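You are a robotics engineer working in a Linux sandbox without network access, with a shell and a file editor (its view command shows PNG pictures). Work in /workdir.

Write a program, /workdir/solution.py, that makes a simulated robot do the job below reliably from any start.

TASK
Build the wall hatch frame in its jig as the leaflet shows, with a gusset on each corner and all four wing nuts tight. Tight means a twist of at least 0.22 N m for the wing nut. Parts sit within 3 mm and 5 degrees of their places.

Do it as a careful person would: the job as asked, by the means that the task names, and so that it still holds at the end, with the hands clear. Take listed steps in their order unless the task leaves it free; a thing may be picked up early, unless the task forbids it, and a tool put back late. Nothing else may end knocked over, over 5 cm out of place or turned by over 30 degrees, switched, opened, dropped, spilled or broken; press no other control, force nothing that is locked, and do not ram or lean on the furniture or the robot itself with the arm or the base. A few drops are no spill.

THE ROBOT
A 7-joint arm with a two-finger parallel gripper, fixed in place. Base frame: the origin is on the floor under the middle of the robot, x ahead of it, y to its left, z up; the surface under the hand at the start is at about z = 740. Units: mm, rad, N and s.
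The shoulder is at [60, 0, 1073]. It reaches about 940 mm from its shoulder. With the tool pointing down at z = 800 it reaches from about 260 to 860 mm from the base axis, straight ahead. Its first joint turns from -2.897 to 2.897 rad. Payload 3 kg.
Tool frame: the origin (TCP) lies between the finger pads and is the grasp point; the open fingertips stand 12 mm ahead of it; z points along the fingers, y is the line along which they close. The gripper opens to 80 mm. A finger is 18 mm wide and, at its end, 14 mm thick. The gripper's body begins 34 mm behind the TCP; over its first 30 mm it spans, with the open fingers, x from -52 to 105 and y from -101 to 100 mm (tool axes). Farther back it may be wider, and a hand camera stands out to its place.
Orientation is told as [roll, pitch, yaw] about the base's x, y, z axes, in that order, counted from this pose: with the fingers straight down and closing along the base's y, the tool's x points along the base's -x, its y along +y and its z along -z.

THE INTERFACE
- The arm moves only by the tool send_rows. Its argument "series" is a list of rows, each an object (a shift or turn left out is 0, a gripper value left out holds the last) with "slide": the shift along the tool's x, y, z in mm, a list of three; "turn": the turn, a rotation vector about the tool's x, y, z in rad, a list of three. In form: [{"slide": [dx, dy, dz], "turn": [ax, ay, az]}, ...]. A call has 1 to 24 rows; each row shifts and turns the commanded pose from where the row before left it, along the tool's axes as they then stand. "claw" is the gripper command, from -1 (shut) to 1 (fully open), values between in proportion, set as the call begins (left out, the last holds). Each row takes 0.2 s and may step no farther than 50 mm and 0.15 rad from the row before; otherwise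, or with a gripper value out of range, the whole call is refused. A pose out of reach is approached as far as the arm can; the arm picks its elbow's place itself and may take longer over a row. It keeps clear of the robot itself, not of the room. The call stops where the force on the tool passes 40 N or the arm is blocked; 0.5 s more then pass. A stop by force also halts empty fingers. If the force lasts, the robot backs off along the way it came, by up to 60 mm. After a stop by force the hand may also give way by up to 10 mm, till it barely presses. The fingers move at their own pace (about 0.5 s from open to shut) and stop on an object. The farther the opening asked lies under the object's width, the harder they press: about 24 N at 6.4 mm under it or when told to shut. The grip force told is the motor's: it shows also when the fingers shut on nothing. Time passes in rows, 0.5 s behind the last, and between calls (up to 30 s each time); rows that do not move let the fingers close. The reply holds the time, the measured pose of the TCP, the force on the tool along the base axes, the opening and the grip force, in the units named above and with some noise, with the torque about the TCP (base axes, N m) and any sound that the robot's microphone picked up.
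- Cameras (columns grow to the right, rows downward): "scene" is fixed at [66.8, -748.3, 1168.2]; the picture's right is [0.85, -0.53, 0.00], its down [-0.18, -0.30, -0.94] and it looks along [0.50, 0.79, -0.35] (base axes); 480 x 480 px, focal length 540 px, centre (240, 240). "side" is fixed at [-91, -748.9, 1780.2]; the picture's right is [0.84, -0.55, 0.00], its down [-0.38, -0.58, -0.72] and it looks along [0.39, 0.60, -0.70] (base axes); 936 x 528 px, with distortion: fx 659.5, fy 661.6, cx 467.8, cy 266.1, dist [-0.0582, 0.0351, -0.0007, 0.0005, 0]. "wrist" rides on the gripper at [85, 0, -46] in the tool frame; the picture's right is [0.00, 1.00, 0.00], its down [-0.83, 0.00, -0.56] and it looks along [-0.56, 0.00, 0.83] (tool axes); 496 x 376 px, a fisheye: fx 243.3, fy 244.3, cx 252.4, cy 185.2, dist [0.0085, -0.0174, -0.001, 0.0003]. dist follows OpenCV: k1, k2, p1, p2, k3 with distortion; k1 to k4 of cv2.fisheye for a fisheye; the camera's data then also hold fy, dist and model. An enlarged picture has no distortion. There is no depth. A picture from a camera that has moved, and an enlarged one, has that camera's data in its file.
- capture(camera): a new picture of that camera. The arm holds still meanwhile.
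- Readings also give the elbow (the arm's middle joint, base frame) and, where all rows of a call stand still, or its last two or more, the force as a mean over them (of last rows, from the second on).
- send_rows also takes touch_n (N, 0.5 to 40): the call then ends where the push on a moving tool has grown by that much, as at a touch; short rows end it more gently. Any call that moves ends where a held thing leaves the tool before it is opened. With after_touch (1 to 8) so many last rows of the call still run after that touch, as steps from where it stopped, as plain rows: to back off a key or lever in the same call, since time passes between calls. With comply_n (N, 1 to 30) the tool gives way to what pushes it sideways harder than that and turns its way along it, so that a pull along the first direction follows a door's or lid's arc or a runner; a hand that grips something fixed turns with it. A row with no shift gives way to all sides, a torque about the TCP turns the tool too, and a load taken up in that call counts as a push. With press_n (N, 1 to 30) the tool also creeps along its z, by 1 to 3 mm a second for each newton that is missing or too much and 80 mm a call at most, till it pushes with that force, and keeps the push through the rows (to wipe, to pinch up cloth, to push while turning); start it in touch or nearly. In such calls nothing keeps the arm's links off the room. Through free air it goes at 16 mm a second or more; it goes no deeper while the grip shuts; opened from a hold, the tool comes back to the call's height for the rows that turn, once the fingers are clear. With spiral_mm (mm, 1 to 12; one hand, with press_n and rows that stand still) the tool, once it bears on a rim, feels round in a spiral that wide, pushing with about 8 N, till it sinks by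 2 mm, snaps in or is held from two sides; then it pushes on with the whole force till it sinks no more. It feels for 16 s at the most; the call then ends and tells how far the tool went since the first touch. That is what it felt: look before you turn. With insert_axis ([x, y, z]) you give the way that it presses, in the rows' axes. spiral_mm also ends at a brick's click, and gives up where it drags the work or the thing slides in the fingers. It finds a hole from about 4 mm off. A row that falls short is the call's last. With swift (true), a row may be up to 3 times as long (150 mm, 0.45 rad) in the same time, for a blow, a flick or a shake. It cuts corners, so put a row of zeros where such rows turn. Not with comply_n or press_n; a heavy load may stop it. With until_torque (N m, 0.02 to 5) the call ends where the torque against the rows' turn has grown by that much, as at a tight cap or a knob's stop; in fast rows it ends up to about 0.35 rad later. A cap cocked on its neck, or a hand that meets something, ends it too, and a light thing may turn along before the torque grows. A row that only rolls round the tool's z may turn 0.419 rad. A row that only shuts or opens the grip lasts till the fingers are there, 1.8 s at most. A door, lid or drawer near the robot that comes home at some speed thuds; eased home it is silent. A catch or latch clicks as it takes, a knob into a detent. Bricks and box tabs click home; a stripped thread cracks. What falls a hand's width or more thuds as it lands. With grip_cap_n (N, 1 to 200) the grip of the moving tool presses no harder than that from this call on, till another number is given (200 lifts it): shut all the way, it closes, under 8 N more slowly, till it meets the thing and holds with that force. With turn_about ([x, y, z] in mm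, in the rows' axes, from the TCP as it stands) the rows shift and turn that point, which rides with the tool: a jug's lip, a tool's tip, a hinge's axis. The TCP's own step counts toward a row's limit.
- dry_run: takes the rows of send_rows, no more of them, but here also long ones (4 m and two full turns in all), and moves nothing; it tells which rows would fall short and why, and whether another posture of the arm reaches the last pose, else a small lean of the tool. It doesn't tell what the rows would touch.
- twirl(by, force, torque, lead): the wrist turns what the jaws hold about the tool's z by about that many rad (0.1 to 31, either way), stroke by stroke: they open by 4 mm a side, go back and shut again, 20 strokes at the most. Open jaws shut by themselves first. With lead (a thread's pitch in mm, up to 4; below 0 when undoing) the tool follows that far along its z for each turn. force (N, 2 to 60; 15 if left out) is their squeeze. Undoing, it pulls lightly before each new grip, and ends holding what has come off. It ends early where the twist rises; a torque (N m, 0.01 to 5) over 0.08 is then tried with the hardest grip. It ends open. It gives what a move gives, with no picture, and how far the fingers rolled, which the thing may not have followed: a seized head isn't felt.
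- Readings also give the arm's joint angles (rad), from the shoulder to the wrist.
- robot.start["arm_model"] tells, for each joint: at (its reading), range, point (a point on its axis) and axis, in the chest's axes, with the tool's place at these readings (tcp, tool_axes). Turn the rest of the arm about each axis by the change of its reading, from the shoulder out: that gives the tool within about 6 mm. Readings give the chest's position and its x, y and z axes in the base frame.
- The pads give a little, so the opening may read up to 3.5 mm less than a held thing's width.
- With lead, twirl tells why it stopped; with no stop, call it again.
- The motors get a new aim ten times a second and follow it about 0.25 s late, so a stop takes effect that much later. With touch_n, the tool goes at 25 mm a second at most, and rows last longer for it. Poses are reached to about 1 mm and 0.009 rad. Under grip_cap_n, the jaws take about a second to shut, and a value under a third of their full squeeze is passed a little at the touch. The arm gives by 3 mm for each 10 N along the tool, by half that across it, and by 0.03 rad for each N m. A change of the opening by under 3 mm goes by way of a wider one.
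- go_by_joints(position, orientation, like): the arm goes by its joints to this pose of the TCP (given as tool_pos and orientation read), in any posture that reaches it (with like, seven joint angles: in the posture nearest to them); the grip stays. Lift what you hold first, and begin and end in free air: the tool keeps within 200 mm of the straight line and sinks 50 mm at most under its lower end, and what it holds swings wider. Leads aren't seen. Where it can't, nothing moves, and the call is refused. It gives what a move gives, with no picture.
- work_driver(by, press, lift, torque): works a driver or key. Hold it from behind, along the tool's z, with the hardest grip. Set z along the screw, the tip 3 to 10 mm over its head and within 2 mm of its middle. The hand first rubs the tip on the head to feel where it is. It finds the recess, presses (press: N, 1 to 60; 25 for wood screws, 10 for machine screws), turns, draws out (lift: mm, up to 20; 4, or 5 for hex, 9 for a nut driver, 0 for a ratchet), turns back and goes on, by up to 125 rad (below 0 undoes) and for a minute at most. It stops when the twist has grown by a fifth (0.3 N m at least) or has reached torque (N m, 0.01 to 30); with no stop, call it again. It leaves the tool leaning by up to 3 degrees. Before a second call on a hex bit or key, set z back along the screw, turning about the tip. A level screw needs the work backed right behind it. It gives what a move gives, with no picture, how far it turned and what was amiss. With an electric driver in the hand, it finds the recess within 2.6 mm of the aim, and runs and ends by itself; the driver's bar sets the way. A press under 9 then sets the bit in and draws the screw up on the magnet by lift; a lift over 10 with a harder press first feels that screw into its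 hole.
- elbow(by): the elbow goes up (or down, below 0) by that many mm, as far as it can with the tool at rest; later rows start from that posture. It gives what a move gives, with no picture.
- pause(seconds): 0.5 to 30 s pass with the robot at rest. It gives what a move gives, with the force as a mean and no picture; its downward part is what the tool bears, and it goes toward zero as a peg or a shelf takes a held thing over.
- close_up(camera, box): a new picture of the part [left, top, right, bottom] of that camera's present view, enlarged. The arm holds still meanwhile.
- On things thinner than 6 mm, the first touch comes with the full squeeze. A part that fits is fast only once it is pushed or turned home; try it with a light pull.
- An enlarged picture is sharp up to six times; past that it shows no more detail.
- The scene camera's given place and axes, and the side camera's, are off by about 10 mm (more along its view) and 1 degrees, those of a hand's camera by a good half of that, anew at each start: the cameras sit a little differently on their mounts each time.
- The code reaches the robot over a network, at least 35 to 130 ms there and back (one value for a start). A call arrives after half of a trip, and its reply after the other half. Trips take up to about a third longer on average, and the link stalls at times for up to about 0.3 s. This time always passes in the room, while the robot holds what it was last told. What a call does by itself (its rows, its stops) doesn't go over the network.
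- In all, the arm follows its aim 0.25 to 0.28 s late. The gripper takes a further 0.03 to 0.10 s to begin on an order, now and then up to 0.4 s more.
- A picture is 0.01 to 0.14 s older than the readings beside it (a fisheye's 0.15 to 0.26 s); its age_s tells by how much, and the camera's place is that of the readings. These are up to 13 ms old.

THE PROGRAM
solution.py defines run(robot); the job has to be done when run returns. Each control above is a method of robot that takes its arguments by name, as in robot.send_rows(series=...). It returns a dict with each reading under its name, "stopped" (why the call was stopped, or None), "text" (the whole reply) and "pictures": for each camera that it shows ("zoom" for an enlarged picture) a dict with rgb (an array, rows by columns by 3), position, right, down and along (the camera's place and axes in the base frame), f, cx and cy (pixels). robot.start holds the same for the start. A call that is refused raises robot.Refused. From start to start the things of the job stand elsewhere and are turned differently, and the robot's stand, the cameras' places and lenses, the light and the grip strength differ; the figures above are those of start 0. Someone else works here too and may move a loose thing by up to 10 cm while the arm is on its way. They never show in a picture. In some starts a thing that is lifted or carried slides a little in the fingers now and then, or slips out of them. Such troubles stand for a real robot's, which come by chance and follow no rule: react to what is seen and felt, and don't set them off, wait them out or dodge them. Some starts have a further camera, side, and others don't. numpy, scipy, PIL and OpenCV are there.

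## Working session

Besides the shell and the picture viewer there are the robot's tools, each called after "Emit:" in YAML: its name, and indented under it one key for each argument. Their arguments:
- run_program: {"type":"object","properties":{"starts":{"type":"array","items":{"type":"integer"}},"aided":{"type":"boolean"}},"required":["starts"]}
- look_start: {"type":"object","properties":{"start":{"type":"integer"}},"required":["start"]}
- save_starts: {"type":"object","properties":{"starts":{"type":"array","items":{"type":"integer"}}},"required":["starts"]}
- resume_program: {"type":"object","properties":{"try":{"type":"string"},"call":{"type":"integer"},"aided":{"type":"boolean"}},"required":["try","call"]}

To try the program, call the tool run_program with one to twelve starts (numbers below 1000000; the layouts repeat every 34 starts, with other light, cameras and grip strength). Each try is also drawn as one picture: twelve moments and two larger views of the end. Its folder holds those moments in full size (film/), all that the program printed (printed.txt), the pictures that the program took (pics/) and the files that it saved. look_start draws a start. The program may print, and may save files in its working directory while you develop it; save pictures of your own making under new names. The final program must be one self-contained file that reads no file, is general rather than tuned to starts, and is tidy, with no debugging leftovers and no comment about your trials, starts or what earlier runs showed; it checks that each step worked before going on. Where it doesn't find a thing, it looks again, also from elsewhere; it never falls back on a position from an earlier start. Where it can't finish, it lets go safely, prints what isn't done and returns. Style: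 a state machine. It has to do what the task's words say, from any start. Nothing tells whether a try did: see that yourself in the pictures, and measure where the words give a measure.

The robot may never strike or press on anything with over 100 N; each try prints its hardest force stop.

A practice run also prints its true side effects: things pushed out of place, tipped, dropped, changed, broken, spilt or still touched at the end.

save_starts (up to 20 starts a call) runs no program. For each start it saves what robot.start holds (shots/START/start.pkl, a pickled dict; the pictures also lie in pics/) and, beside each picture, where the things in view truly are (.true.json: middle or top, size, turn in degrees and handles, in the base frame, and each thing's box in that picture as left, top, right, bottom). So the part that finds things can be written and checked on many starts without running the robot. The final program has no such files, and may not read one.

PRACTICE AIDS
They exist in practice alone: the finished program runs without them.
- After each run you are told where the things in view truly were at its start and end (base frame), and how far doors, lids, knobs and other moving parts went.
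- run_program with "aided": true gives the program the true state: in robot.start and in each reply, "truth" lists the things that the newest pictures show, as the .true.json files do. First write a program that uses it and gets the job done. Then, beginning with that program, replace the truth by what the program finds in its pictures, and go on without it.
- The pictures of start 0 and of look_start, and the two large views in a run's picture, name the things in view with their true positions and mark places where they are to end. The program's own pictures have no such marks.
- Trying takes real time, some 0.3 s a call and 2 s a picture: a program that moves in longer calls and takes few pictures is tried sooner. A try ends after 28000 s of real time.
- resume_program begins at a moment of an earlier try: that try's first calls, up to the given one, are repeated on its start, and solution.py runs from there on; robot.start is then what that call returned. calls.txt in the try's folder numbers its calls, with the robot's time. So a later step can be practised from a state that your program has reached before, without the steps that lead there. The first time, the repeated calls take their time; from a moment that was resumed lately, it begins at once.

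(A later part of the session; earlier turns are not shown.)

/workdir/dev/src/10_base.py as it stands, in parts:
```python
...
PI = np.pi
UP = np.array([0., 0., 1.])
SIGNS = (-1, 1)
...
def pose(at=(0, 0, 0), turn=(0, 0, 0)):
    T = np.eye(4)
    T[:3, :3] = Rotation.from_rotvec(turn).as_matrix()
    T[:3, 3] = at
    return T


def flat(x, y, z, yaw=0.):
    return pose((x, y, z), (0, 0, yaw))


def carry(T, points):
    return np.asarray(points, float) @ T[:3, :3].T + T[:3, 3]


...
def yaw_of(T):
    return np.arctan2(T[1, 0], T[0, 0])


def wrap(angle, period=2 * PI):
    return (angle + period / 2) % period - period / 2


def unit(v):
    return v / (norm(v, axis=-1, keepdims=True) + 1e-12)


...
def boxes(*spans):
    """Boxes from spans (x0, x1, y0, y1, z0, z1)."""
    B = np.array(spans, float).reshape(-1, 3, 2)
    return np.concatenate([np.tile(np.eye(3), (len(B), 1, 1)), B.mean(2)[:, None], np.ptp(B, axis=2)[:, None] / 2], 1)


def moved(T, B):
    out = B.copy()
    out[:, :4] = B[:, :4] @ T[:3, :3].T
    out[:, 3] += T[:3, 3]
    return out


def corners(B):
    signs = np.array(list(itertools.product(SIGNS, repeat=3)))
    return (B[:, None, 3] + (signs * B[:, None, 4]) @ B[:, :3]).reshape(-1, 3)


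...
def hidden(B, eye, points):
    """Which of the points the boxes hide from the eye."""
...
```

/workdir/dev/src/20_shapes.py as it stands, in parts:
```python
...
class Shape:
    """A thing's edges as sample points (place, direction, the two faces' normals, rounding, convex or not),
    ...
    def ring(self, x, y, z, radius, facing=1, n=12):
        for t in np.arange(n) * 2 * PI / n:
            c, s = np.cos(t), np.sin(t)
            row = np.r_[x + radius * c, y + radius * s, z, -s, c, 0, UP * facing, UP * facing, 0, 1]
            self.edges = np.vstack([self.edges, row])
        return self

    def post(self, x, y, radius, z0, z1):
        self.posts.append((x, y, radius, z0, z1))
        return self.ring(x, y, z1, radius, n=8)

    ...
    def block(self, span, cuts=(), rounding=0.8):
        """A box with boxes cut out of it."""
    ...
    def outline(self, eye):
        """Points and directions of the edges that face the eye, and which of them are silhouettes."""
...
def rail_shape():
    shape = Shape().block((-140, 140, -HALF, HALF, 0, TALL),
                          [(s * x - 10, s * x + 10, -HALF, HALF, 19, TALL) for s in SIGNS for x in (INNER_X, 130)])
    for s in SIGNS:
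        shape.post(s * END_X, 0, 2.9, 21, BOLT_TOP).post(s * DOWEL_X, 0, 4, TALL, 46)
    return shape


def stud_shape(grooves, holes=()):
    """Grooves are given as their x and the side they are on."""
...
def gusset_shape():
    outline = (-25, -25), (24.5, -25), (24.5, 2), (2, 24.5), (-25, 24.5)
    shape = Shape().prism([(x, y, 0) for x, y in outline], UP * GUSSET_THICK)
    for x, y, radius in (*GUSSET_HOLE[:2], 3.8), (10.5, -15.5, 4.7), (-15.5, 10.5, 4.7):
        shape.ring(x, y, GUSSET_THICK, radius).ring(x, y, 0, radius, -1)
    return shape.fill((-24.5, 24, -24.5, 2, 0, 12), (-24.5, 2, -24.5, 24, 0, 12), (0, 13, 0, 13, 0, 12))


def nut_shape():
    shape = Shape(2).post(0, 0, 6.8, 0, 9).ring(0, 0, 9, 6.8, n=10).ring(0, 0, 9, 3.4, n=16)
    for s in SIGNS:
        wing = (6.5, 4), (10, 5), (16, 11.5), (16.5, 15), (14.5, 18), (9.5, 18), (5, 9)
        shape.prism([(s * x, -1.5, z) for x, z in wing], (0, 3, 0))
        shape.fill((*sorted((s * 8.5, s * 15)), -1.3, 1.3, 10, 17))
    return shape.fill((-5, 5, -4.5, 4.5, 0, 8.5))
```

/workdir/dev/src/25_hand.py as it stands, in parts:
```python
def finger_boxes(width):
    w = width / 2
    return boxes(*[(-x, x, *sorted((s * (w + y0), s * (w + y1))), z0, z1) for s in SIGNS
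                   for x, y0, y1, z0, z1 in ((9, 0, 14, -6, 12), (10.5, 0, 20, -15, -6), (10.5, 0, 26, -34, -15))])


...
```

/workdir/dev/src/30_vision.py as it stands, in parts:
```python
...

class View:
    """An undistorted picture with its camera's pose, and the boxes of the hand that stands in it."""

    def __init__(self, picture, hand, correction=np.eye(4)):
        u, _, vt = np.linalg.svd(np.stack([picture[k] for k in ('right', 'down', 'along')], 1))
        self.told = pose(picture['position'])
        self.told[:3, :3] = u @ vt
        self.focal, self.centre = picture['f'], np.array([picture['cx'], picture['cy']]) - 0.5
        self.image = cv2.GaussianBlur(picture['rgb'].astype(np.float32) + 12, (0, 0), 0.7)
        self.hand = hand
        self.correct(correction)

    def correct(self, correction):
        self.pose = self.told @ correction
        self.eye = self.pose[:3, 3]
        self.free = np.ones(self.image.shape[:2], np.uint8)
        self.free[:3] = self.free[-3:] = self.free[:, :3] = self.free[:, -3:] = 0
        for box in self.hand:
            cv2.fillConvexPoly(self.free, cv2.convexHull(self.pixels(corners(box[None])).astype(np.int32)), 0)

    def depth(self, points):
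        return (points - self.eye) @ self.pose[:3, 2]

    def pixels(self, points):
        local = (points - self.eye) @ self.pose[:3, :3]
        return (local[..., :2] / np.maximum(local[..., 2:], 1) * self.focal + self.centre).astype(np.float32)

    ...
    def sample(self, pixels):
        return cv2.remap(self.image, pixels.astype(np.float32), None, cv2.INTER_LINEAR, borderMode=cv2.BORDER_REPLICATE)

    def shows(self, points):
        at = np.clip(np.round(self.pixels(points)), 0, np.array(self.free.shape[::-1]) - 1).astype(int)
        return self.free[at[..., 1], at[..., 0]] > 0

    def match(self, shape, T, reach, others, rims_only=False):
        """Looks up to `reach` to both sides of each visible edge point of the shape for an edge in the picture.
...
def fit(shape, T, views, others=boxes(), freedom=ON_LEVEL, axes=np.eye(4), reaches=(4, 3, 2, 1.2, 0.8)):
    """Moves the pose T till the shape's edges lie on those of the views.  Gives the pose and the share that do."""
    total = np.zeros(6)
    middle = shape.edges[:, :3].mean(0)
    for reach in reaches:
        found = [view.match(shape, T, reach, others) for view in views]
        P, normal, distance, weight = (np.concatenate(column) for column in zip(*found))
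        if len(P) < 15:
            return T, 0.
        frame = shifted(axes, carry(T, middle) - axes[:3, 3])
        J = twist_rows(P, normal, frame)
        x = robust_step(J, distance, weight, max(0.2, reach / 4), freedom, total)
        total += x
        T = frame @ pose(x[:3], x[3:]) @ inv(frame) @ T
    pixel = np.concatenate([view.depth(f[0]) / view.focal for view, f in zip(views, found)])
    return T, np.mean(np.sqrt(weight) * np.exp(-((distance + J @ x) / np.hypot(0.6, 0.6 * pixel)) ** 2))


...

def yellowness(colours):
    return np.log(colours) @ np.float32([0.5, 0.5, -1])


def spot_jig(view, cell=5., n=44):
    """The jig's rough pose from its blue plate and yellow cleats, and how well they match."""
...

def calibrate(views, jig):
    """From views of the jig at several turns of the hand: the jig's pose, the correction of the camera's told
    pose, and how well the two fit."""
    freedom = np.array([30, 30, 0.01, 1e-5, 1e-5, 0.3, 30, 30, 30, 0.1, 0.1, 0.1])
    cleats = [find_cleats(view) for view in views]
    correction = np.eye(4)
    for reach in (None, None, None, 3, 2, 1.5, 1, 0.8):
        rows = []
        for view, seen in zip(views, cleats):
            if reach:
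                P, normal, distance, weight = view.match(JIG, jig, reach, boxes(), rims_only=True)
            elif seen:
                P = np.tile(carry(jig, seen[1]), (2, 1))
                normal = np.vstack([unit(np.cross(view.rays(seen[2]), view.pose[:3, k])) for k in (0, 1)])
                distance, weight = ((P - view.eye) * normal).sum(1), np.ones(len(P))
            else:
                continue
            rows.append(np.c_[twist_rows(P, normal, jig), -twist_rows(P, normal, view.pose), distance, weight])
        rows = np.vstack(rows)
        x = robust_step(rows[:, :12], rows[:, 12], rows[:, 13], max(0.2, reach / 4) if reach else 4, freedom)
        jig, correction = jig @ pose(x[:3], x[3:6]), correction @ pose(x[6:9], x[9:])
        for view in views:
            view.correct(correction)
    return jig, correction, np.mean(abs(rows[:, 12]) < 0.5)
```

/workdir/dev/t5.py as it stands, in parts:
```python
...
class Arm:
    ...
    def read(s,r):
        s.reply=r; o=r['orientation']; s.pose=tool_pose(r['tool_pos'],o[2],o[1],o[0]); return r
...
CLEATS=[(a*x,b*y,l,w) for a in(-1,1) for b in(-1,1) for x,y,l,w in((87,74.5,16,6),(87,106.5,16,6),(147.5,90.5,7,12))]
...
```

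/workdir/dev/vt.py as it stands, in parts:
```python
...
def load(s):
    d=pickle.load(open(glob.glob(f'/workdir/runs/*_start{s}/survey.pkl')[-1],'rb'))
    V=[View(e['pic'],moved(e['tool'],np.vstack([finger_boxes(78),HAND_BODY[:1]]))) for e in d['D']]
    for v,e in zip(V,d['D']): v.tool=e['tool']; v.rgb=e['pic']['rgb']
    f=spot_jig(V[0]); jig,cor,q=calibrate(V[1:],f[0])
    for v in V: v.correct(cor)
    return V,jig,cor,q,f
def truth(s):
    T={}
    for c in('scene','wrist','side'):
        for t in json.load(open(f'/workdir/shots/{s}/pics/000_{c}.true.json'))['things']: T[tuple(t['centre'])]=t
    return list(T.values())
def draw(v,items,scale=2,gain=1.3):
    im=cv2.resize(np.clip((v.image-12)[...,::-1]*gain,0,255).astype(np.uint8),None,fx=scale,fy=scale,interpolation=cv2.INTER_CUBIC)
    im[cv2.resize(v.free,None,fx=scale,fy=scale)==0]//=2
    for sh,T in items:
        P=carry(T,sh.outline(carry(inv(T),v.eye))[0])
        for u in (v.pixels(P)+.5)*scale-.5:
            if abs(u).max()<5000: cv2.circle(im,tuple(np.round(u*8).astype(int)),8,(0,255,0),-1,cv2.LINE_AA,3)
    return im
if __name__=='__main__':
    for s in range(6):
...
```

```bash
cd /workdir/dev; python3 - <<'E'
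s=open('src/30_vision.py').read()
a=s.index('class View'); b=s.index('    def depth')
s=s[:a]+'''class View:
    """An undistorted picture of the hand camera, which sits at `mount` on the tool."""

    def __init__(self, picture, tool, width, mount):
        self.focal, self.centre = picture['f'], np.array([picture['cx'], picture['cy']]) - 0.5
        self.image = cv2.GaussianBlur(picture['rgb'].astype(np.float32) + 12, (0, 0), 0.7)
        self.tool, self.width = tool, width
        self.set_mount(mount)

    def set_mount(self, mount):
        self.pose = self.tool @ mount
        self.eye = self.pose[:3, 3]
        self.free = np.ones(self.image.shape[:2], np.uint8)
        for box in moved(self.tool, np.vstack([finger_boxes(self.width), HAND_BODY[:1]])):
            cv2.fillConvexPoly(self.free, cv2.convexHull(self.pixels(corners(box[None])).astype(np.int32)), 0)
        self.free = cv2.erode(self.free, np.ones((7, 7), np.uint8), borderValue=0)

'''+s[b:]
s=s.replace('''def calibrate(views, jig):
    """From views of the jig at several turns of the hand: the jig's pose, the correction of the camera's told
    pose, and how well the two fit."""''','''def calibrate(views, jig, mount):
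    """From views of the jig from several places and turns of the hand: the jig's pose, the camera's mount, and
    how well the two fit."""''').replace("    correction = np.eye(4)\n","").replace("jig, correction = jig @ pose(x[:3], x[3:6]), correction @","jig, mount = jig @ pose(x[:3], x[3:6]), mount @").replace("view.correct(correction)","view.set_mount(mount)").replace("return jig, correction,","return jig, mount,")
s=s.replace('''def yellowness(''','''def told_mount(picture, tool):
    u, _, vt = np.linalg.svd(np.stack([picture[k] for k in ('right', 'down', 'along')], 1))
    camera = pose(picture['position'])
    camera[:3, :3] = u @ vt
    return inv(tool) @ camera


def yellowness(''')
open('src/30_vision.py','w').write(s)
s=open('vt.py').read()
a=s.index("    V=[View("); b=s.index("def truth")
s=s[:a]+'''    M=told_mount(d['D'][0]['pic'],d['D'][0]['tool'])
    V=[View(e['pic'],e['tool'],80,M) for e in d['D']]
    f=spot_jig(V[0]); jig,M,q=calibrate(V[1:],f[0],M)
    return V[1:],jig,M,q,f
'''+s[b:s.index("if __name__")]
open('vt.py','w').write(s)
E
cat > a1.py <<'E'
from vt import *
SH=dict(notched=rail_shape(),drilled=stud_shape([(-33.9,1),(33.9,1)],(-90.5,90.5)),grooved=stud_shape([(-33.9,1),(33.9,1),(0,-1)]),short=Shape().block((-38.5,38.5,-9.5,9.5,0,26)),corner=gusset_shape(),wing=nut_shape())
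np.set_printoptions(suppress=True,linewidth=200)
def feat(c): L=np.log(c); return np.stack([L[...,0]-L[...,1],L[...,1]-L[...,2],L.mean(-1)],-1)
def col(V,P):
    return np.array([np.median(feat(v.sample(v.pixels(P[None]))[0][v.shows(P)]),0) for v in V if v.shows(P).any()])
for s in range(6):
    V,jig,M,q,f=load(s); g=np.stack(np.meshgrid(np.arange(-60,61,20),np.arange(-60,61,20),[0]),-1).reshape(-1,3)
    ref=np.median(col(V,carry(jig,g)),0); print(s,'plate',ref.round(2),col(V,carry(jig,g)).std(0).round(2),'cleat',(np.median(col(V,carry(jig,np.c_[CLEATS[:,:2],np.full(12,10)])),0)-ref).round(2),'table',(np.median(col(V,carry(jig,g*[3,.1,1]+[0,-225,-12])),0)-ref).round(2))
    acc={}
    for t in truth(s):
        k=t['name'].split()[0]; sh=SH[k]; T0=flat(*t['centre'][:2],740,np.radians(t['yaw']))
        T,sc=fit(sh,T0,V,reaches=(3,2,1.2,.8)); d=inv(T0)@T
        z=dict(notched=38,drilled=38,grooved=38,short=26,corner=12,wing=9)[k]
        P=np.c_[np.linspace(-20,20,9),np.zeros(9),np.full(9,z)] if k!='wing' else np.array([[0,5,9],[0,-5,9],[12,0,18],[-12,0,18.]])
        acc.setdefault(k,[]).append(np.r_[np.median(col(V,carry(T,P)),0)-ref,sc,(T-T0)[:2,3],np.degrees(yaw_of(d))])
    for k,a in acc.items(): a=np.array(a); print('   ',k,a[:,:3].min(0).round(2),a[:,:3].max(0).round(2),'score',a[:,3].round(2),'err',abs(a[:,4:]).max(0).round(1))
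E
python3 a1.py
```

```text
0 plate [-0.07 -0.07  4.34] [0.   0.   0.08] cleat [0.25 1.09 0.14] table [0.08 0.23 0.2 ]
    notched [0.11 0.31 0.41] [0.11 0.32 0.45] score [0.72 0.69] err [0.5 0.2 0.4]
    drilled [0.34 0.53 0.08] [0.34 0.54 0.17] score [0.78 0.77] err [1.  0.3 0.3]
    grooved [0.09 0.26 0.64] [0.1  0.28 0.65] score [0.51 0.51] err [0.3 0.3 0.3]
    short [ 0.64  0.28 -0.06] [0.64 0.31 0.09] score [0.82 0.86 0.78 0.7  0.72] err [0.4 0.5 0.5]
    corner [ 0.23  0.25 -0.44] [ 0.25  0.28 -0.34] score [0.83 0.75 0.86 0.86] err [0.6 0.8 0.5]
    wing [ 0.06  0.16 -0.17] [ 0.06  0.16 -0.17] score [0.62] err [0.2 1.2 0.6]
1 plate [ 0.   -0.05  4.64] [0.   0.01 0.07] cleat [0.24 1.09 0.15] table [0.09 0.23 0.3 ]
    notched [0.1  0.29 0.41] [0.11 0.31 0.44] score [0.67 0.63] err [0.5 0.3 0.4]
    drilled [ 0.34  0.54 -0.01] [0.34 0.54 0.01] score [0.73 0.64] err [0.5 0.3 0.3]
    grooved [0.09 0.27 0.52] [0.1  0.28 0.61] score [0.48 0.5 ] err [0.3 0.9 0.3]
    short [ 0.63  0.29 -0.02] [0.64 0.31 0.02] score [0.81 0.85 0.79 0.82 0.74] err [0.5 0.9 0.5]
    corner [ 0.24  0.26 -0.45] [ 0.25  0.27 -0.33] score [0.79 0.75 0.8  0.78] err [0.8 0.9 0.3]
    wing [0.04 0.08 0.26] [0.04 0.08 0.26] score [0.54] err [0.2 0.6 0.8]
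2 plate [-0.04 -0.05  4.61] [0.   0.01 0.07] cleat [0.24 1.1  0.15] table [0.08 0.22 0.36]
    notched [0.1 0.3 0.4] [0.11 0.32 0.46] score [0.73 0.68] err [0.2 0.3 0.2]
    drilled [ 0.34  0.54 -0.1 ] [ 0.34  0.55 -0.02] score [0.82 0.79] err [0.8 0.5 0.5]
    grooved [0.09 0.26 0.53] [0.1  0.29 0.6 ] score [0.48 0.53] err [0.4 0.2 0.1]
    short [ 0.64  0.3  -0.11] [0.65 0.32 0.05] score [0.87 0.9  0.89 0.85 0.8 ] err [0.5 0.5 0.3]
    corner [ 0.24  0.26 -0.34] [ 0.25  0.28 -0.24] score [0.78 0.82 0.83 0.82] err [0.6 0.9 0.5]
    wing [0.05 0.11 0.31] [0.05 0.11 0.31] score [0.63] err [0.7 0.6 0.6]
3 plate [ 0.01 -0.03  4.58] [0.   0.   0.05] cleat [0.23 1.09 0.16] table [0.08 0.22 0.3 ]
    notched [0.1  0.31 0.43] [0.11 0.32 0.46] score [0.73 0.72] err [0.6 0.3 0.3]
    drilled [ 0.34  0.54 -0.02] [0.34 0.55 0.02] score [0.82 0.82] err [0.4 0.2 0. ]
    grooved [0.09 0.28 0.53] [0.1  0.28 0.56] score [0.51 0.5 ] err [0.2 0.3 0.3]
    short [ 0.63  0.29 -0.1 ] [0.65 0.33 0.01] score [0.87 0.89 0.85 0.9  0.81] err [0.4 0.5 0.6]
    corner [ 0.24  0.26 -0.41] [ 0.24  0.27 -0.25] score [0.81 0.82 0.86 0.82] err [0.6 0.2 0.1]
    wing [ 0.07  0.15 -0.09] [ 0.07  0.15 -0.09] score [0.55] err [0.2 1.  0.2]
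4 plate [-0.02 -0.02  4.67] [0.   0.   0.05] cleat [0.23 1.11 0.12] table [0.08 0.22 0.39]
    notched [0.1 0.3 0.3] [0.11 0.32 0.4 ] score [0.61 0.58] err [0.2 0.5 0.2]
    drilled [ 0.34  0.55 -0.18] [ 0.34  0.56 -0.02] score [0.67 0.64] err [0.4 0.3 0.5]
    grooved [0.09 0.26 0.48] [0.1  0.28 0.57] score [0.39 0.38] err [0.8 0.5 0.4]
    short [ 0.63  0.3  -0.14] [ 0.65  0.32 -0.03] score [0.74 0.79 0.72 0.71 0.68] err [1.3 0.6 0.4]
    corner [ 0.24  0.26 -0.37] [ 0.25  0.28 -0.26] score [0.64 0.63 0.68 0.63] err [0.9 0.5 0.6]
    wing [0.03 0.08 0.25] [0.03 0.08 0.25] score [0.54] err [0.2 0.5 0.2]
5 plate [ 0.01 -0.02  4.83] [0.   0.   0.05] cleat [0.23 1.08 0.15] table [0.07 0.21 0.37]
    notched [0.1  0.29 0.22] [0.11 0.32 0.38] score [0.57 0.5 ] err [0.3 0.2 0.6]
    drilled [ 0.34  0.56 -0.06] [ 0.34  0.57 -0.05] score [0.59 0.59] err [0.8 0.3 0. ]
    grooved [0.07 0.25 0.53] [0.08 0.27 0.59] score [0.46 0.43] err [0.2 0.2 0.1]
    short [ 0.61  0.3  -0.17] [0.65 0.32 0.07] score [0.84 0.62 0.69 0.84 0.63] err [0.6 1.1 0.4]
    corner [ 0.24  0.26 -0.35] [ 0.25  0.28 -0.25] score [0.71 0.61 0.76 0.71] err [0.8 0.8 0.5]
    wing [0.05 0.11 0.2 ] [0.05 0.11 0.2 ] score [0.51] err [0.1 0.2 1.3]
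```

```bash
cd /workdir/dev; cat > src/32_parts.py <<'E'


# ---------------------------------------------------------------- the parts, and how to find them

class Kind:
    """A kind of part.  Its tint is log red/green and log green/blue, less those of the plate."""

    def __init__(self, name, count, shape, tint, spread, period, bulk):
        self.name, self.count, self.shape, self.period, self.bulk = name, count, shape, period, bulk
        self.tint, self.spread = np.float32(tint), np.float32(spread)
        self.inside = corners(shape.solid * np.array([1, 1, 1, 1, 0.5])[:, None])
        self.radius = norm(shape.edges[:, :2], axis=1).max()


BAR = (-100, 100, -HALF, HALF, 0, TALL)
RAIL = Kind('rail', 2, rail_shape(), (0.11, 0.31), (0.07, 0.12), PI,
            boxes((-140, 140, -HALF, HALF, 0, TALL), *[(s * x - 4, s * x + 4, -4, 4, 0, z) for s in SIGNS
                                                      for x, z in ((END_X, BOLT_TOP), (DOWEL_X, 46))]))
END_STUD = Kind('end stud', 2, stud_shape([(-GROOVE_Y, 1), (GROOVE_Y, 1)], (-RAIL_Y, RAIL_Y)),
                (0.35, 0.54), (0.13, 0.15), 2 * PI, boxes(BAR))
INNER_STUD = Kind('inner stud', 2, stud_shape([(-GROOVE_Y, 1), (GROOVE_Y, 1), (0, -1)]),
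                  (0.10, 0.29), (0.07, 0.12), 2 * PI, boxes(BAR))
BLOCK = Kind('block', 5, Shape().block((-38.5, 38.5, -HALF, HALF, 0, 26)), (0.62, 0.31), (0.17, 0.15), PI,
             boxes((-38.5, 38.5, -HALF, HALF, 0, 26)))
GUSSET = Kind('gusset', 4, gusset_shape(), (0.24, 0.26), (0.08, 0.12), 2 * PI, gusset_shape().solid)
NUT = Kind('wing nut', 4, nut_shape(), (0.04, 0.08), (0.06, 0.09), PI,
           boxes((-16.5, 16.5, -1.5, 1.5, 4, 18), (-6.8, 6.8, -6.8, 6.8, 0, 9)))
KINDS = RAIL, END_STUD, INNER_STUD, BLOCK, GUSSET, NUT


def tint_of(colours):
    return np.log(colours) @ np.float32([[1, 0], [-1, 1], [0, -1]])


def likeness(kind, tints):
    return np.exp(-np.square((tints - kind.tint) / kind.spread).sum(-1))


def tint_share(kind, T, views, others, white):
    """How much of the part, if it is at T, shows its colour."""
    P, shares = carry(T, kind.inside), [np.zeros(1)]
    for view in views:
        shown = view.shows(P) & ~hidden(others, view.eye, P)
        shares.append(likeness(kind, tint_of(view.sample(view.pixels(P[None]))[0]) - white)[shown])
    return np.concatenate(shares).mean()


def plan_maps(kind, views, points, white):
    """The views laid over each other on a level grid: its edges by doubled direction, and where the colour fits."""
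    total, weights = np.zeros((*points.shape[:2], 3), np.float32), 0.05
    for view in views:
        colours = view.sample(view.pixels(points))
        weight = view.shows(points) * np.square(unit(view.eye - points)[..., 2:3].clip(0))[..., 0] ** 2
        dy, dx = np.gradient(np.log(colours), axis=(0, 1))
        edges = np.stack([(dx * dx - dy * dy).sum(2), (2 * dx * dy).sum(2)], -1)
        edges /= (dx * dx + dy * dy).sum(2, keepdims=True) + 0.004
        total += weight[..., None] * np.dstack([edges, likeness(kind, tint_of(colours) - white)])
        weights = weights + weight
    return (total / weights[..., None]).astype(np.float32)


def plan_template(kind, T, level, cell):
    """What plan_maps should show of a part at T, whose top is at that level."""
    n = int(kind.radius / cell) + 6
    P, along, _ = kind.shape.outline(carry(inv(T), UP * 1e4))
    P, along = carry(T, P), along @ T[:3, :3].T
    keep = (P[:, 2] > level - 6) & (abs(along[:, 2]) < 0.9)
    (i, j), doubled = np.round(P[keep, :2] / cell).astype(int).T + n, 2 * np.arctan2(along[keep, 0], -along[keep, 1])
    template = np.zeros((2 * n + 1, 2 * n + 1, 3), np.float32)
    np.add.at(template[..., :2], (j, i), np.c_[np.cos(doubled), np.sin(doubled)] / len(i))
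    face = np.zeros(template.shape[:2], np.uint8)
    for box in moved(T, kind.shape.solid):
        hull = cv2.convexHull(np.round((corners(box[None])[:, :2] / cell + n) * 4).astype(np.int32))
        cv2.fillConvexPoly(face, hull, 1, shift=2)
    around = cv2.dilate(face, np.ones((9, 9), np.uint8)) - cv2.dilate(face, np.ones((3, 3), np.uint8))
    template[..., 2] = face / face.sum() - 0.5 * around / around.sum()
    return template


def candidates(kind, rest, views, frame, span, white, most, cell=2.):
    """The likeliest poses of a part that rests as `rest` on the level of the frame, within its span (x0, x1, y0, y1)."""
    level = carry(rest, corners(kind.shape.solid))[:, 2].max() - 3 * (kind is NUT)
    margin = kind.radius + 12
    xs, ys = np.arange(span[0] - margin, span[1] + margin, cell), np.arange(span[2] - margin, span[3] + margin, cell)
    maps = plan_maps(kind, views, carry(frame, np.stack(np.meshgrid(xs, ys, [level]), -1)[:, :, 0]), white)
    best, best_yaw = -1., 0.
    period = kind.period if rest[2, 2] > 0.9 else 2 * PI
    for yaw in np.linspace(0, period, int(period * kind.radius / 3.5), endpoint=False):
        template = plan_template(kind, flat(0, 0, 0, yaw) @ rest, level, cell)
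        score = cv2.matchTemplate(maps, template, cv2.TM_CCORR)
        best, best_yaw = np.maximum(best, score), np.where(score > best, yaw, best_yaw)
    rows, columns = np.nonzero(best == cv2.dilate(best, np.ones((7, 7), np.uint8)))
    n = len(template) // 2
    return [(frame @ flat(xs[i + n], ys[j + n], 0, best_yaw[j, i]) @ rest, best[j, i])
            for j, i in sorted(zip(rows, columns), key=lambda at: -best[at])[:most]]
E
cat > a2.py <<'E'
from vt import *
np.set_printoptions(suppress=True,linewidth=200)
NM=dict(notched=RAIL,drilled=END_STUD,grooved=INNER_STUD,short=BLOCK,corner=GUSSET,wing=NUT)
def white_of(V,jig):
    P=carry(jig,np.stack(np.meshgrid(np.arange(-60,61,20),np.arange(-60,61,20),[0]),-1).reshape(-1,3))
    return np.median(np.vstack([tint_of(v.sample(v.pixels(P[None]))[0])[v.shows(P)] for v in V]),0)
if __name__=='__main__':
  for s in map(int,sys.argv[1:]):
    V,jig,M,q,f=load(s); white=white_of(V,jig); TR=truth(s); print('start',s)
    for kind in KINDS:
        t=time.time(); C=candidates(kind,np.eye(4),V,jig@flat(0,0,-12),(-450,480,-250,360),white,kind.count+4); t1=time.time(); out=[]
        for T,sc in C:
            T,e=fit(kind.shape,T,V,moved(jig,JIG.solid)); c=tint_share(kind,T,V,boxes(),white)
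            ok=any(NM[t['name'].split()[0]] is kind and norm(T[:2,3]-t['centre'][:2])<2 and abs(wrap(yaw_of(T)-np.radians(t['yaw']),kind.period))<.04 for t in TR)
            out.append(f"{'*' if ok else ''}{sc:.2f}/{e:.2f}/{c:.2f}")
        print(' ',kind.name[:5],*out,round(t1-t,1),round(time.time()-t1,1))
E
python3 a2.py 0 3 5
```

```text
start 0
  rail *1.18/0.72/0.89 *1.12/0.69/0.88 0.93/0.48/0.84 0.93/0.38/0.92 0.89/0.38/0.84 0.89/0.48/0.81 2.6 0.5
  end s *1.45/0.77/0.86 *1.41/0.78/0.89 1.16/0.50/0.86 0.93/0.40/0.73 0.92/0.38/0.71 0.84/0.31/0.79 2.9 0.3
  inner 1.40/0.73/0.71 1.36/0.71/0.87 1.11/0.49/0.69 1.10/0.50/0.68 1.09/0.54/0.87 1.06/0.48/0.81 2.9 0.4
  block *1.70/0.70/0.88 *1.62/0.72/0.75 *1.59/0.86/0.72 *1.58/0.82/0.86 *1.48/0.78/0.89 1.11/0.29/0.22 0.66/0.30/0.00 0.64/0.25/0.00 0.58/0.29/0.00 0.9 0.2
  gusse *1.71/0.87/0.84 *1.59/0.86/0.85 *1.58/0.86/0.86 *1.57/0.75/0.87 0.71/0.35/0.39 0.68/0.39/0.29 0.64/0.33/0.34 0.59/0.38/0.36 1.7 0.2
  wing  1.07/0.29/0.89 1.07/0.31/0.89 1.03/0.31/0.85 1.03/0.29/0.86 1.02/0.30/0.84 0.96/0.72/0.85 0.94/0.30/0.85 0.93/0.25/0.71 0.6 0.2
start 3
  rail *1.18/0.73/0.87 *1.18/0.72/0.78 0.97/0.43/0.90 0.95/0.37/0.83 0.92/0.50/0.84 0.91/0.54/0.83 2.6 0.5
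  end s *1.39/0.82/0.89 *1.28/0.82/0.87 0.75/0.39/0.56 0.75/0.41/0.75 0.74/0.43/0.73 0.71/0.47/0.73 2.8 0.3
  inner 1.36/0.74/0.71 1.32/0.71/0.93 1.06/0.49/0.70 1.06/0.44/0.72 1.05/0.43/0.72 1.05/0.49/0.70 2.9 0.4
  block *1.66/0.89/0.80 *1.64/0.88/0.92 *1.57/0.87/0.84 *1.52/0.90/0.75 *1.40/0.81/0.83 0.94/0.34/0.20 0.73/0.26/0.00 0.66/0.24/0.00 0.59/0.45/0.00 0.9 0.2
  gusse *1.67/0.86/0.84 *1.65/0.82/0.88 *1.63/0.83/0.86 *1.61/0.81/0.88 0.67/0.35/0.39 0.34/0.36/0.00 0.32/0.23/0.10 0.32/0.36/0.00 1.7 0.2
  wing  1.04/0.24/0.94 0.94/0.16/0.97 0.93/0.20/0.97 0.92/0.23/0.87 0.92/0.24/0.84 0.91/0.13/0.94 0.90/0.28/0.78 0.90/0.26/0.82 0.6 0.2
start 5
  rail *1.12/0.57/0.84 *1.06/0.50/0.83 0.88/0.34/0.87 0.85/0.28/0.84 0.84/0.41/0.77 0.84/0.31/0.83 2.8 0.5
  end s *1.29/0.59/0.88 *1.17/0.59/0.90 0.70/0.30/0.73 0.68/0.66/0.01 0.66/0.29/0.51 0.66/0.18/0.38 3.0 0.3
  inner 1.22/0.63/0.67 1.15/0.73/0.68 1.04/0.35/0.76 1.04/0.35/0.75 1.02/0.39/0.86 1.02/0.39/0.86 3.1 0.4
  block *1.59/0.84/0.86 *1.58/0.84/0.75 *1.54/0.62/0.68 *1.50/0.74/0.85 1.21/0.33/0.20 *1.16/0.63/0.89 0.97/0.23/0.18 0.64/0.32/0.00 0.63/0.25/0.09 1.0 0.2
  gusse *1.64/0.78/0.89 *1.61/0.71/0.90 *1.58/0.73/0.86 *1.56/0.61/0.86 0.57/0.27/0.38 0.54/0.25/0.33 0.33/0.31/0.12 0.32/0.30/0.00 1.8 0.2
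  wing  1.02/0.21/0.91 1.01/0.24/0.78 1.00/0.27/0.76 1.00/0.23/0.69 0.99/0.24/0.85 0.99/0.23/0.81 0.99/0.27/0.74 0.98/0.25/0.74 0.6 0.2
```

```bash
cd /workdir/dev; sed -i 's/face \/ face.sum() - 0.5 \* around/face \/ face.sum() - around/' src/32_parts.py; cat > a3.py <<'E'
from a2 import *
out=[]
for s in map(int,sys.argv[1:]):
    V,jig,M,q,f=load(s); white=white_of(V,jig); kind=NUT
    C=candidates(kind,np.eye(4),V,jig@flat(0,0,-12),(-450,480,-250,360),white,10,cell=1.5); row=[]; txt=[]
    for T,sc in C:
        T,e=fit(kind.shape,T,V,moved(jig,JIG.solid)); c=tint_share(kind,T,V,boxes(),white)
        p=T[:3,3]+[0,0,9]; v=max([v for v in V if v.shows(p)] or V,key=lambda v:unit(v.eye-p)[2]/norm(v.eye-p)); u=v.pixels(p)*3
        im=cv2.getRectSubPix(draw(v,[(kind.shape,T)],3),(150,150),tuple(map(float,u))); cv2.putText(im,f'{sc:.2f} {e:.2f} {c:.2f}',(2,12),0,.45,(0,0,255)); row.append(im)
    out.append(np.hstack(row))
cv2.imwrite('m.png',np.vstack(out))
E
python3 a3.py 0 1 2 3 4 5
```

```text
(no output)
```

View /workdir/dev/m.png

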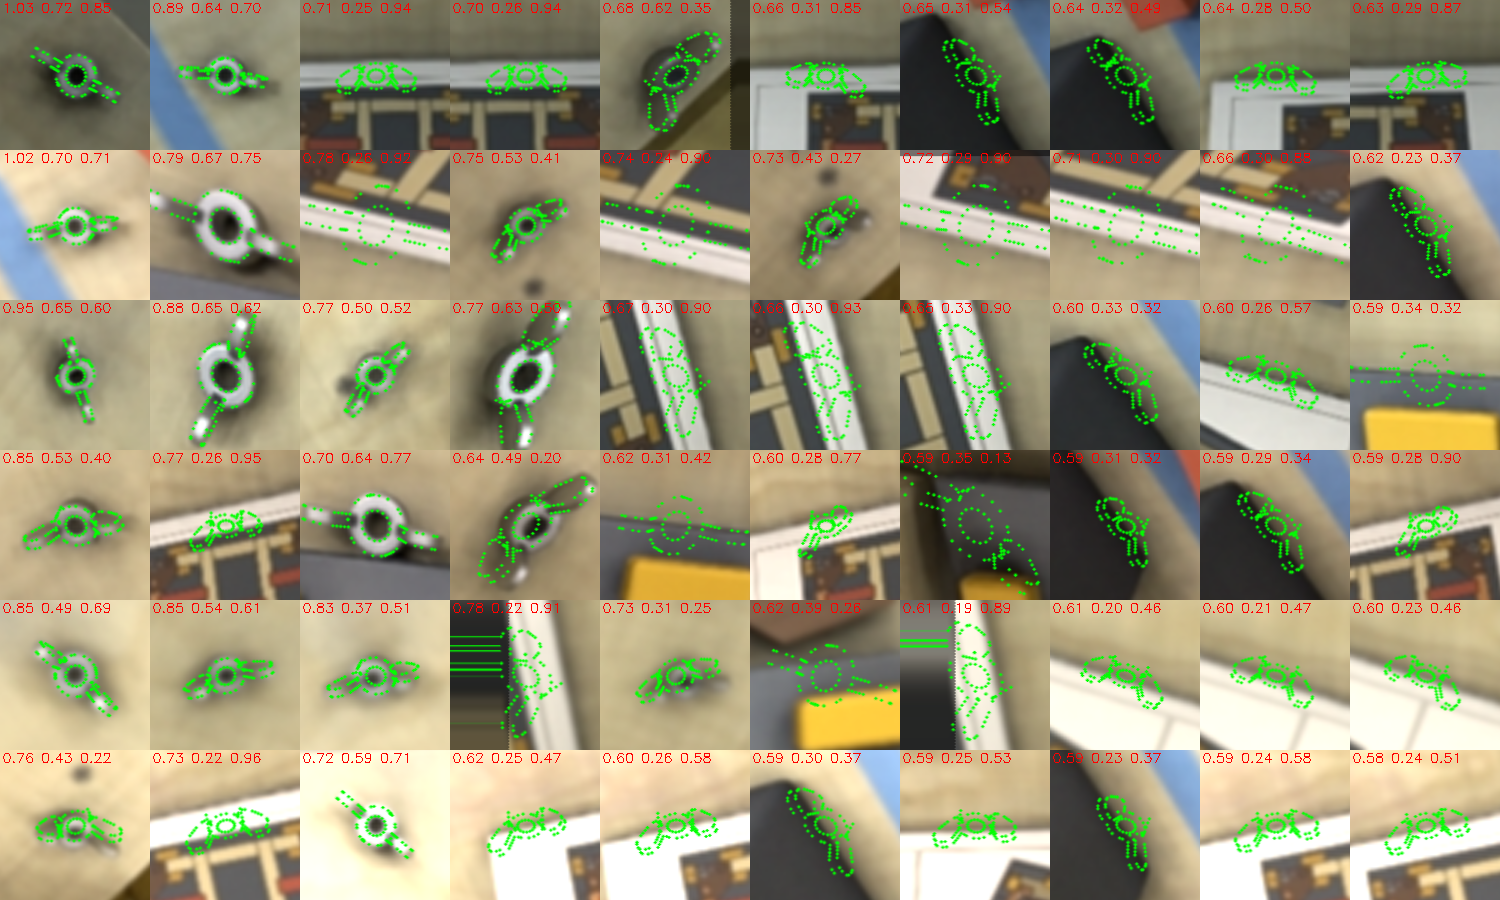

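```bash
cd /workdir/dev; python3 - <<'E'
s=open('src/32_parts.py').read()
a=s.index('def plan_template')
s=s[:a]+'''def plan_template(kind, T, level, cell):
    """What plan_maps should show, at that level, of a part at T."""
    n = int(kind.radius / cell) + 6
    P, along, _ = kind.shape.outline(carry(inv(T), UP * 1e4))
    P, along = carry(T, P), along @ T[:3, :3].T
    keep = (abs(P[:, 2] - level) < 2.1) & (abs(along[:, 2]) < 0.2)
    (i, j), doubled = np.round(P[keep, :2] / cell).astype(int).T + n, 2 * np.arctan2(along[keep, 0], -along[keep, 1])
    template = np.zeros((2 * n + 1, 2 * n + 1, 3), np.float32)
    np.add.at(template[..., :2], (j, i), np.c_[np.cos(doubled), np.sin(doubled)] / len(i))
    face = np.zeros(template.shape[:2], np.uint8)
    for box in moved(T, kind.shape.solid):
        points = corners(box[None])
        if points[:, 2].min() < level:
            cv2.fillConvexPoly(face, cv2.convexHull(np.round((points[:, :2] / cell + n) * 4).astype(np.int32)), 1, shift=2)
    around = cv2.dilate(face, np.ones((9, 9), np.uint8)) - cv2.dilate(face, np.ones((3, 3), np.uint8))
    template[..., 2] = 0.5 * (face / face.sum() - around / around.sum())
    return template


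def candidates(kind, rest, views, frame, span, white, most):
    """The likeliest poses of a part that rests as `rest` on the frame's level, within its span (x0, x1, y0, y1)."""
    upright = rest[2, 2] > 0.9
    by_hub = kind is NUT and upright                    # a nut is told by its round hub, and its turn found after
    level = 9 if by_hub else carry(rest, corners(kind.shape.solid))[:, 2].max()
    cell, margin = 1. if kind is NUT else 2., kind.radius + 12
    xs, ys = np.arange(span[0] - margin, span[1] + margin, cell), np.arange(span[2] - margin, span[3] + margin, cell)
    maps = plan_maps(kind, views, carry(frame, np.stack(np.meshgrid(xs, ys, [level]), -1)[:, :, 0]), white)
    period = kind.period if upright else 2 * PI
    yaws = np.linspace(0, period, int(period * kind.radius / 3.5), endpoint=False)
    best, best_yaw = -9., 0.
    for yaw in yaws[:1] if by_hub else yaws:
        template = plan_template(kind, flat(0, 0, 0, yaw) @ rest, level, cell)
        score = cv2.matchTemplate(maps, template, cv2.TM_CCORR)
        best, best_yaw = np.maximum(best, score), np.where(score > best, yaw, best_yaw)
    rows, columns = np.nonzero(best == cv2.dilate(best, np.ones((9, 9), np.uint8)))
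    n = len(template) // 2
    for j, i in sorted(zip(rows, columns), key=lambda at: -best[at])[:most]:
        T = frame @ flat(xs[i + n], ys[j + n], 0, best_yaw[j, i]) @ rest
        if by_hub:
            near = [view for view in views if view.shows(T[:3, 3])]
            T = max((T @ flat(0, 0, 0, yaw) for yaw in yaws), key=lambda T: fit(kind.shape, T, near, reaches=[1.5])[1])
        yield T, best[j, i]
'''
open('src/32_parts.py','w').write(s)
s=open('src/30_vision.py').read()
s=s.replace('''        found = [view.match(shape, T, reach, others) for view in views]
        P, normal, distance, weight = (np.concatenate(column) for column in zip(*found))
        if len(P) < 15:
            return T, 0.
''','''        found = [view.match(shape, T, reach, others) for view in views]
        if sum(len(f[0]) for f in found) < 15:
            return T, 0.
        P, normal, distance, weight = (np.concatenate(column) for column in zip(*found))
''').replace('''    middle = shape.edges[:, :3].mean(0)
''','''    middle = shape.edges[:, :3].mean(0)
    views = [view for view in views if view.shows(carry(T, shape.edges[:, :3])).any()]
''')
open('src/30_vision.py','w').write(s)
s=open('src/20_shapes.py').read()
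s=s.replace("Shape(2).post(0, 0, 6.8, 0, 9).ring(0, 0, 9, 6.8, n=10).ring(0, 0, 9, 3.4, n=16)","Shape(2.5).post(0, 0, 6.8, 0, 9, 24).ring(0, 0, 9, 3.4, n=20)").replace("def post(self, x, y, radius, z0, z1):","def post(self, x, y, radius, z0, z1, n=8):").replace("radius, n=8)","radius, n=n)")
open('src/20_shapes.py','w').write(s)
E
sed -i 's/,10,cell=1.5)/,10)/' a3.py; time python3 a3.py 0 1 2 3 4 5
```

```text
real	0m18.699s
user	0m18.293s
sys	0m0.828s
```

View /workdir/dev/m.png

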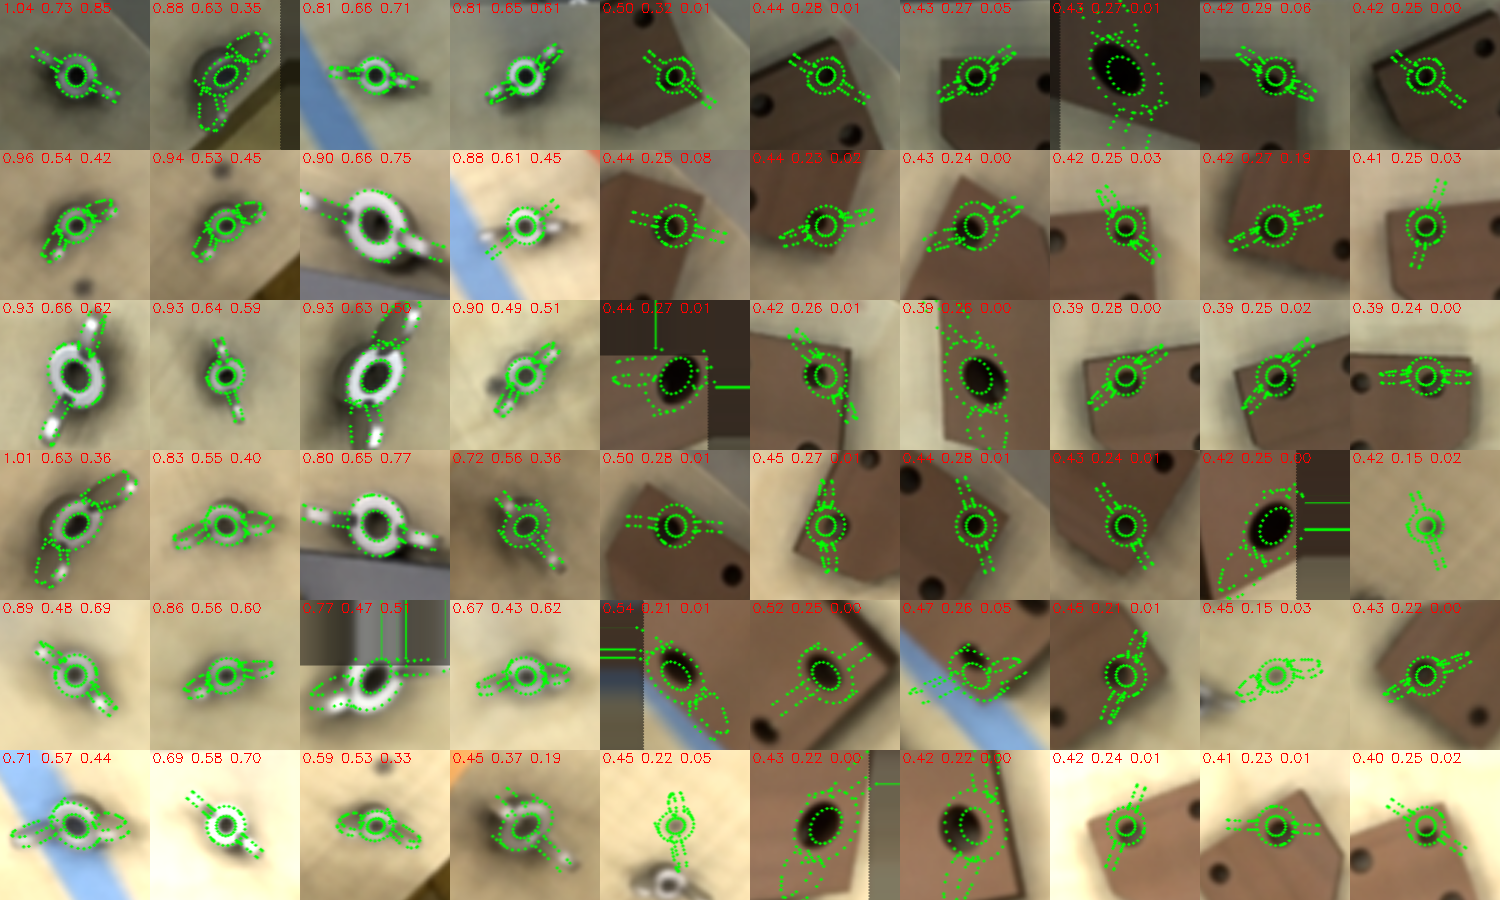

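```bash
cd /workdir; cut -c1-150 runs/009_start3/calls.txt | head -12; tail -3 runs/009_start3/calls.txt | cut -c1-200; ls runs/009_start3/pics | head -30; cat runs/008_start0/printed.txt | sed -n 12,40p | cut -c1-260
```

```text
1 0.1 s close_up
2 5.5 s send_rows
3 8.1 s send_rows
4 8.2 s close_up
5 11.8 s send_rows
6 11.8 s close_up
7 17.2 s send_rows
8 18.4 s send_rows
9 18.5 s close_up
10 22.1 s send_rows
11 22.1 s close_up
12 23.9 s send_rows
25 35.1 s close_up
26 37.1 s send_rows
27 37.1 s close_up
000_scene.json
000_scene.png
000_side.json
000_side.png
000_wrist.json
000_wrist.png
001_zoom.json
001_zoom.png
005_zoom.json
005_zoom.png
008_zoom.json
008_zoom.png
012_zoom.json
012_zoom.png
014_zoom.json
014_zoom.png
017_zoom.json
017_zoom.png
019_zoom.json
019_zoom.png
021_zoom.json
021_zoom.png
024_zoom.json
024_zoom.png
026_zoom.json
026_zoom.png
028_zoom.json
028_zoom.png
031_zoom.json
031_zoom.png
time: 34.9
tool_pos: [580.6, 97.3, 764.5]
orientation: [-0.004, 0.0, -0.005]
contact_force: [0.2, 0.6, 0.0]
wrist_torque: [0.01, 0.0, 0.01]
width: 0.0
finger_force: 18.6
joint angles: [0.271, 0.534, -0.073, 2.255, 0.094, 0.354, 0.124]
elbow: [283.9, 56.9, 1300.2]
joints allow a turn about the tool's z of: [2.618, -4.538]
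chest position: [-0.0, 0.1, 1073.0]
chest axes: [[1.0, 0.0, 0.0], [0.0, 1.0, 0.0], [0.0, 0.0, 1.0]]
stopped in row 11: the force on the tool changed by as much as was asked; the commanded pose now lies on the row's line, as far along as the tool got
 t 36.5 p [580.7, 97.3, 764.5] o [-0.005, 0.0, -0.005] F [-0.4, 0.2, 0.8] T [0.0, 0.01, -0.01] w 0.0 18.8 q [0.271, 0.534, -0.073, 2.255, 0.094, 0.354, 0.124] None
 t 37.3 p [580.9, 97.4, 772.3] o [-0.005, -0.002, -0.005] F [-0.6, 0.5, -0.1] T [0.02, 0.01, -0.02] w 0.0 18.9 q [0.274, 0.515, -0.077, 2.26, 0.091, 0.368, 0.127] None
touch t 40.0 p [580.3, 96.7, 764.3] o [-0.004, 0.0, -0.003] F [-0.3, -0.1, 0.6] T [-0.01, -0.01, 0.03] w 0.0 19.0 q [0.269, 0.534, -0.072, 2.257, 0.094, 0.354, 0.124] stopped in row 11: the force on the tool changed by as much as was asked; the commanded pose 
time: 40.0
tool_pos: [580.3, 96.7, 764.3]
orientation: [-0.004, 0.0, -0.003]
contact_force: [-0.3, -0.1, 0.6]
wrist_torque: [-0.01, -0.01, 0.03]
width: 0.0
finger_force: 19.0
joint angles: [0.269, 0.534, -0.072, 2.257, 0.094, 0.354, 0.124]
elbow: [283.3, 54.0, 1301.9]
joints allow a turn about the tool's z of: [2.618, -4.538]
chest position: [-0.0, 0.1, 1073.0]
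chest axes: [[1.0, 0.0, 0.0], [0.0, 1.0, 0.0], [0.0, 0.0, 1.0]]
stopped in row 11: the force on the tool changed by as much as was asked; the commanded pose now lies on the row's line, as far along as the tool got
```

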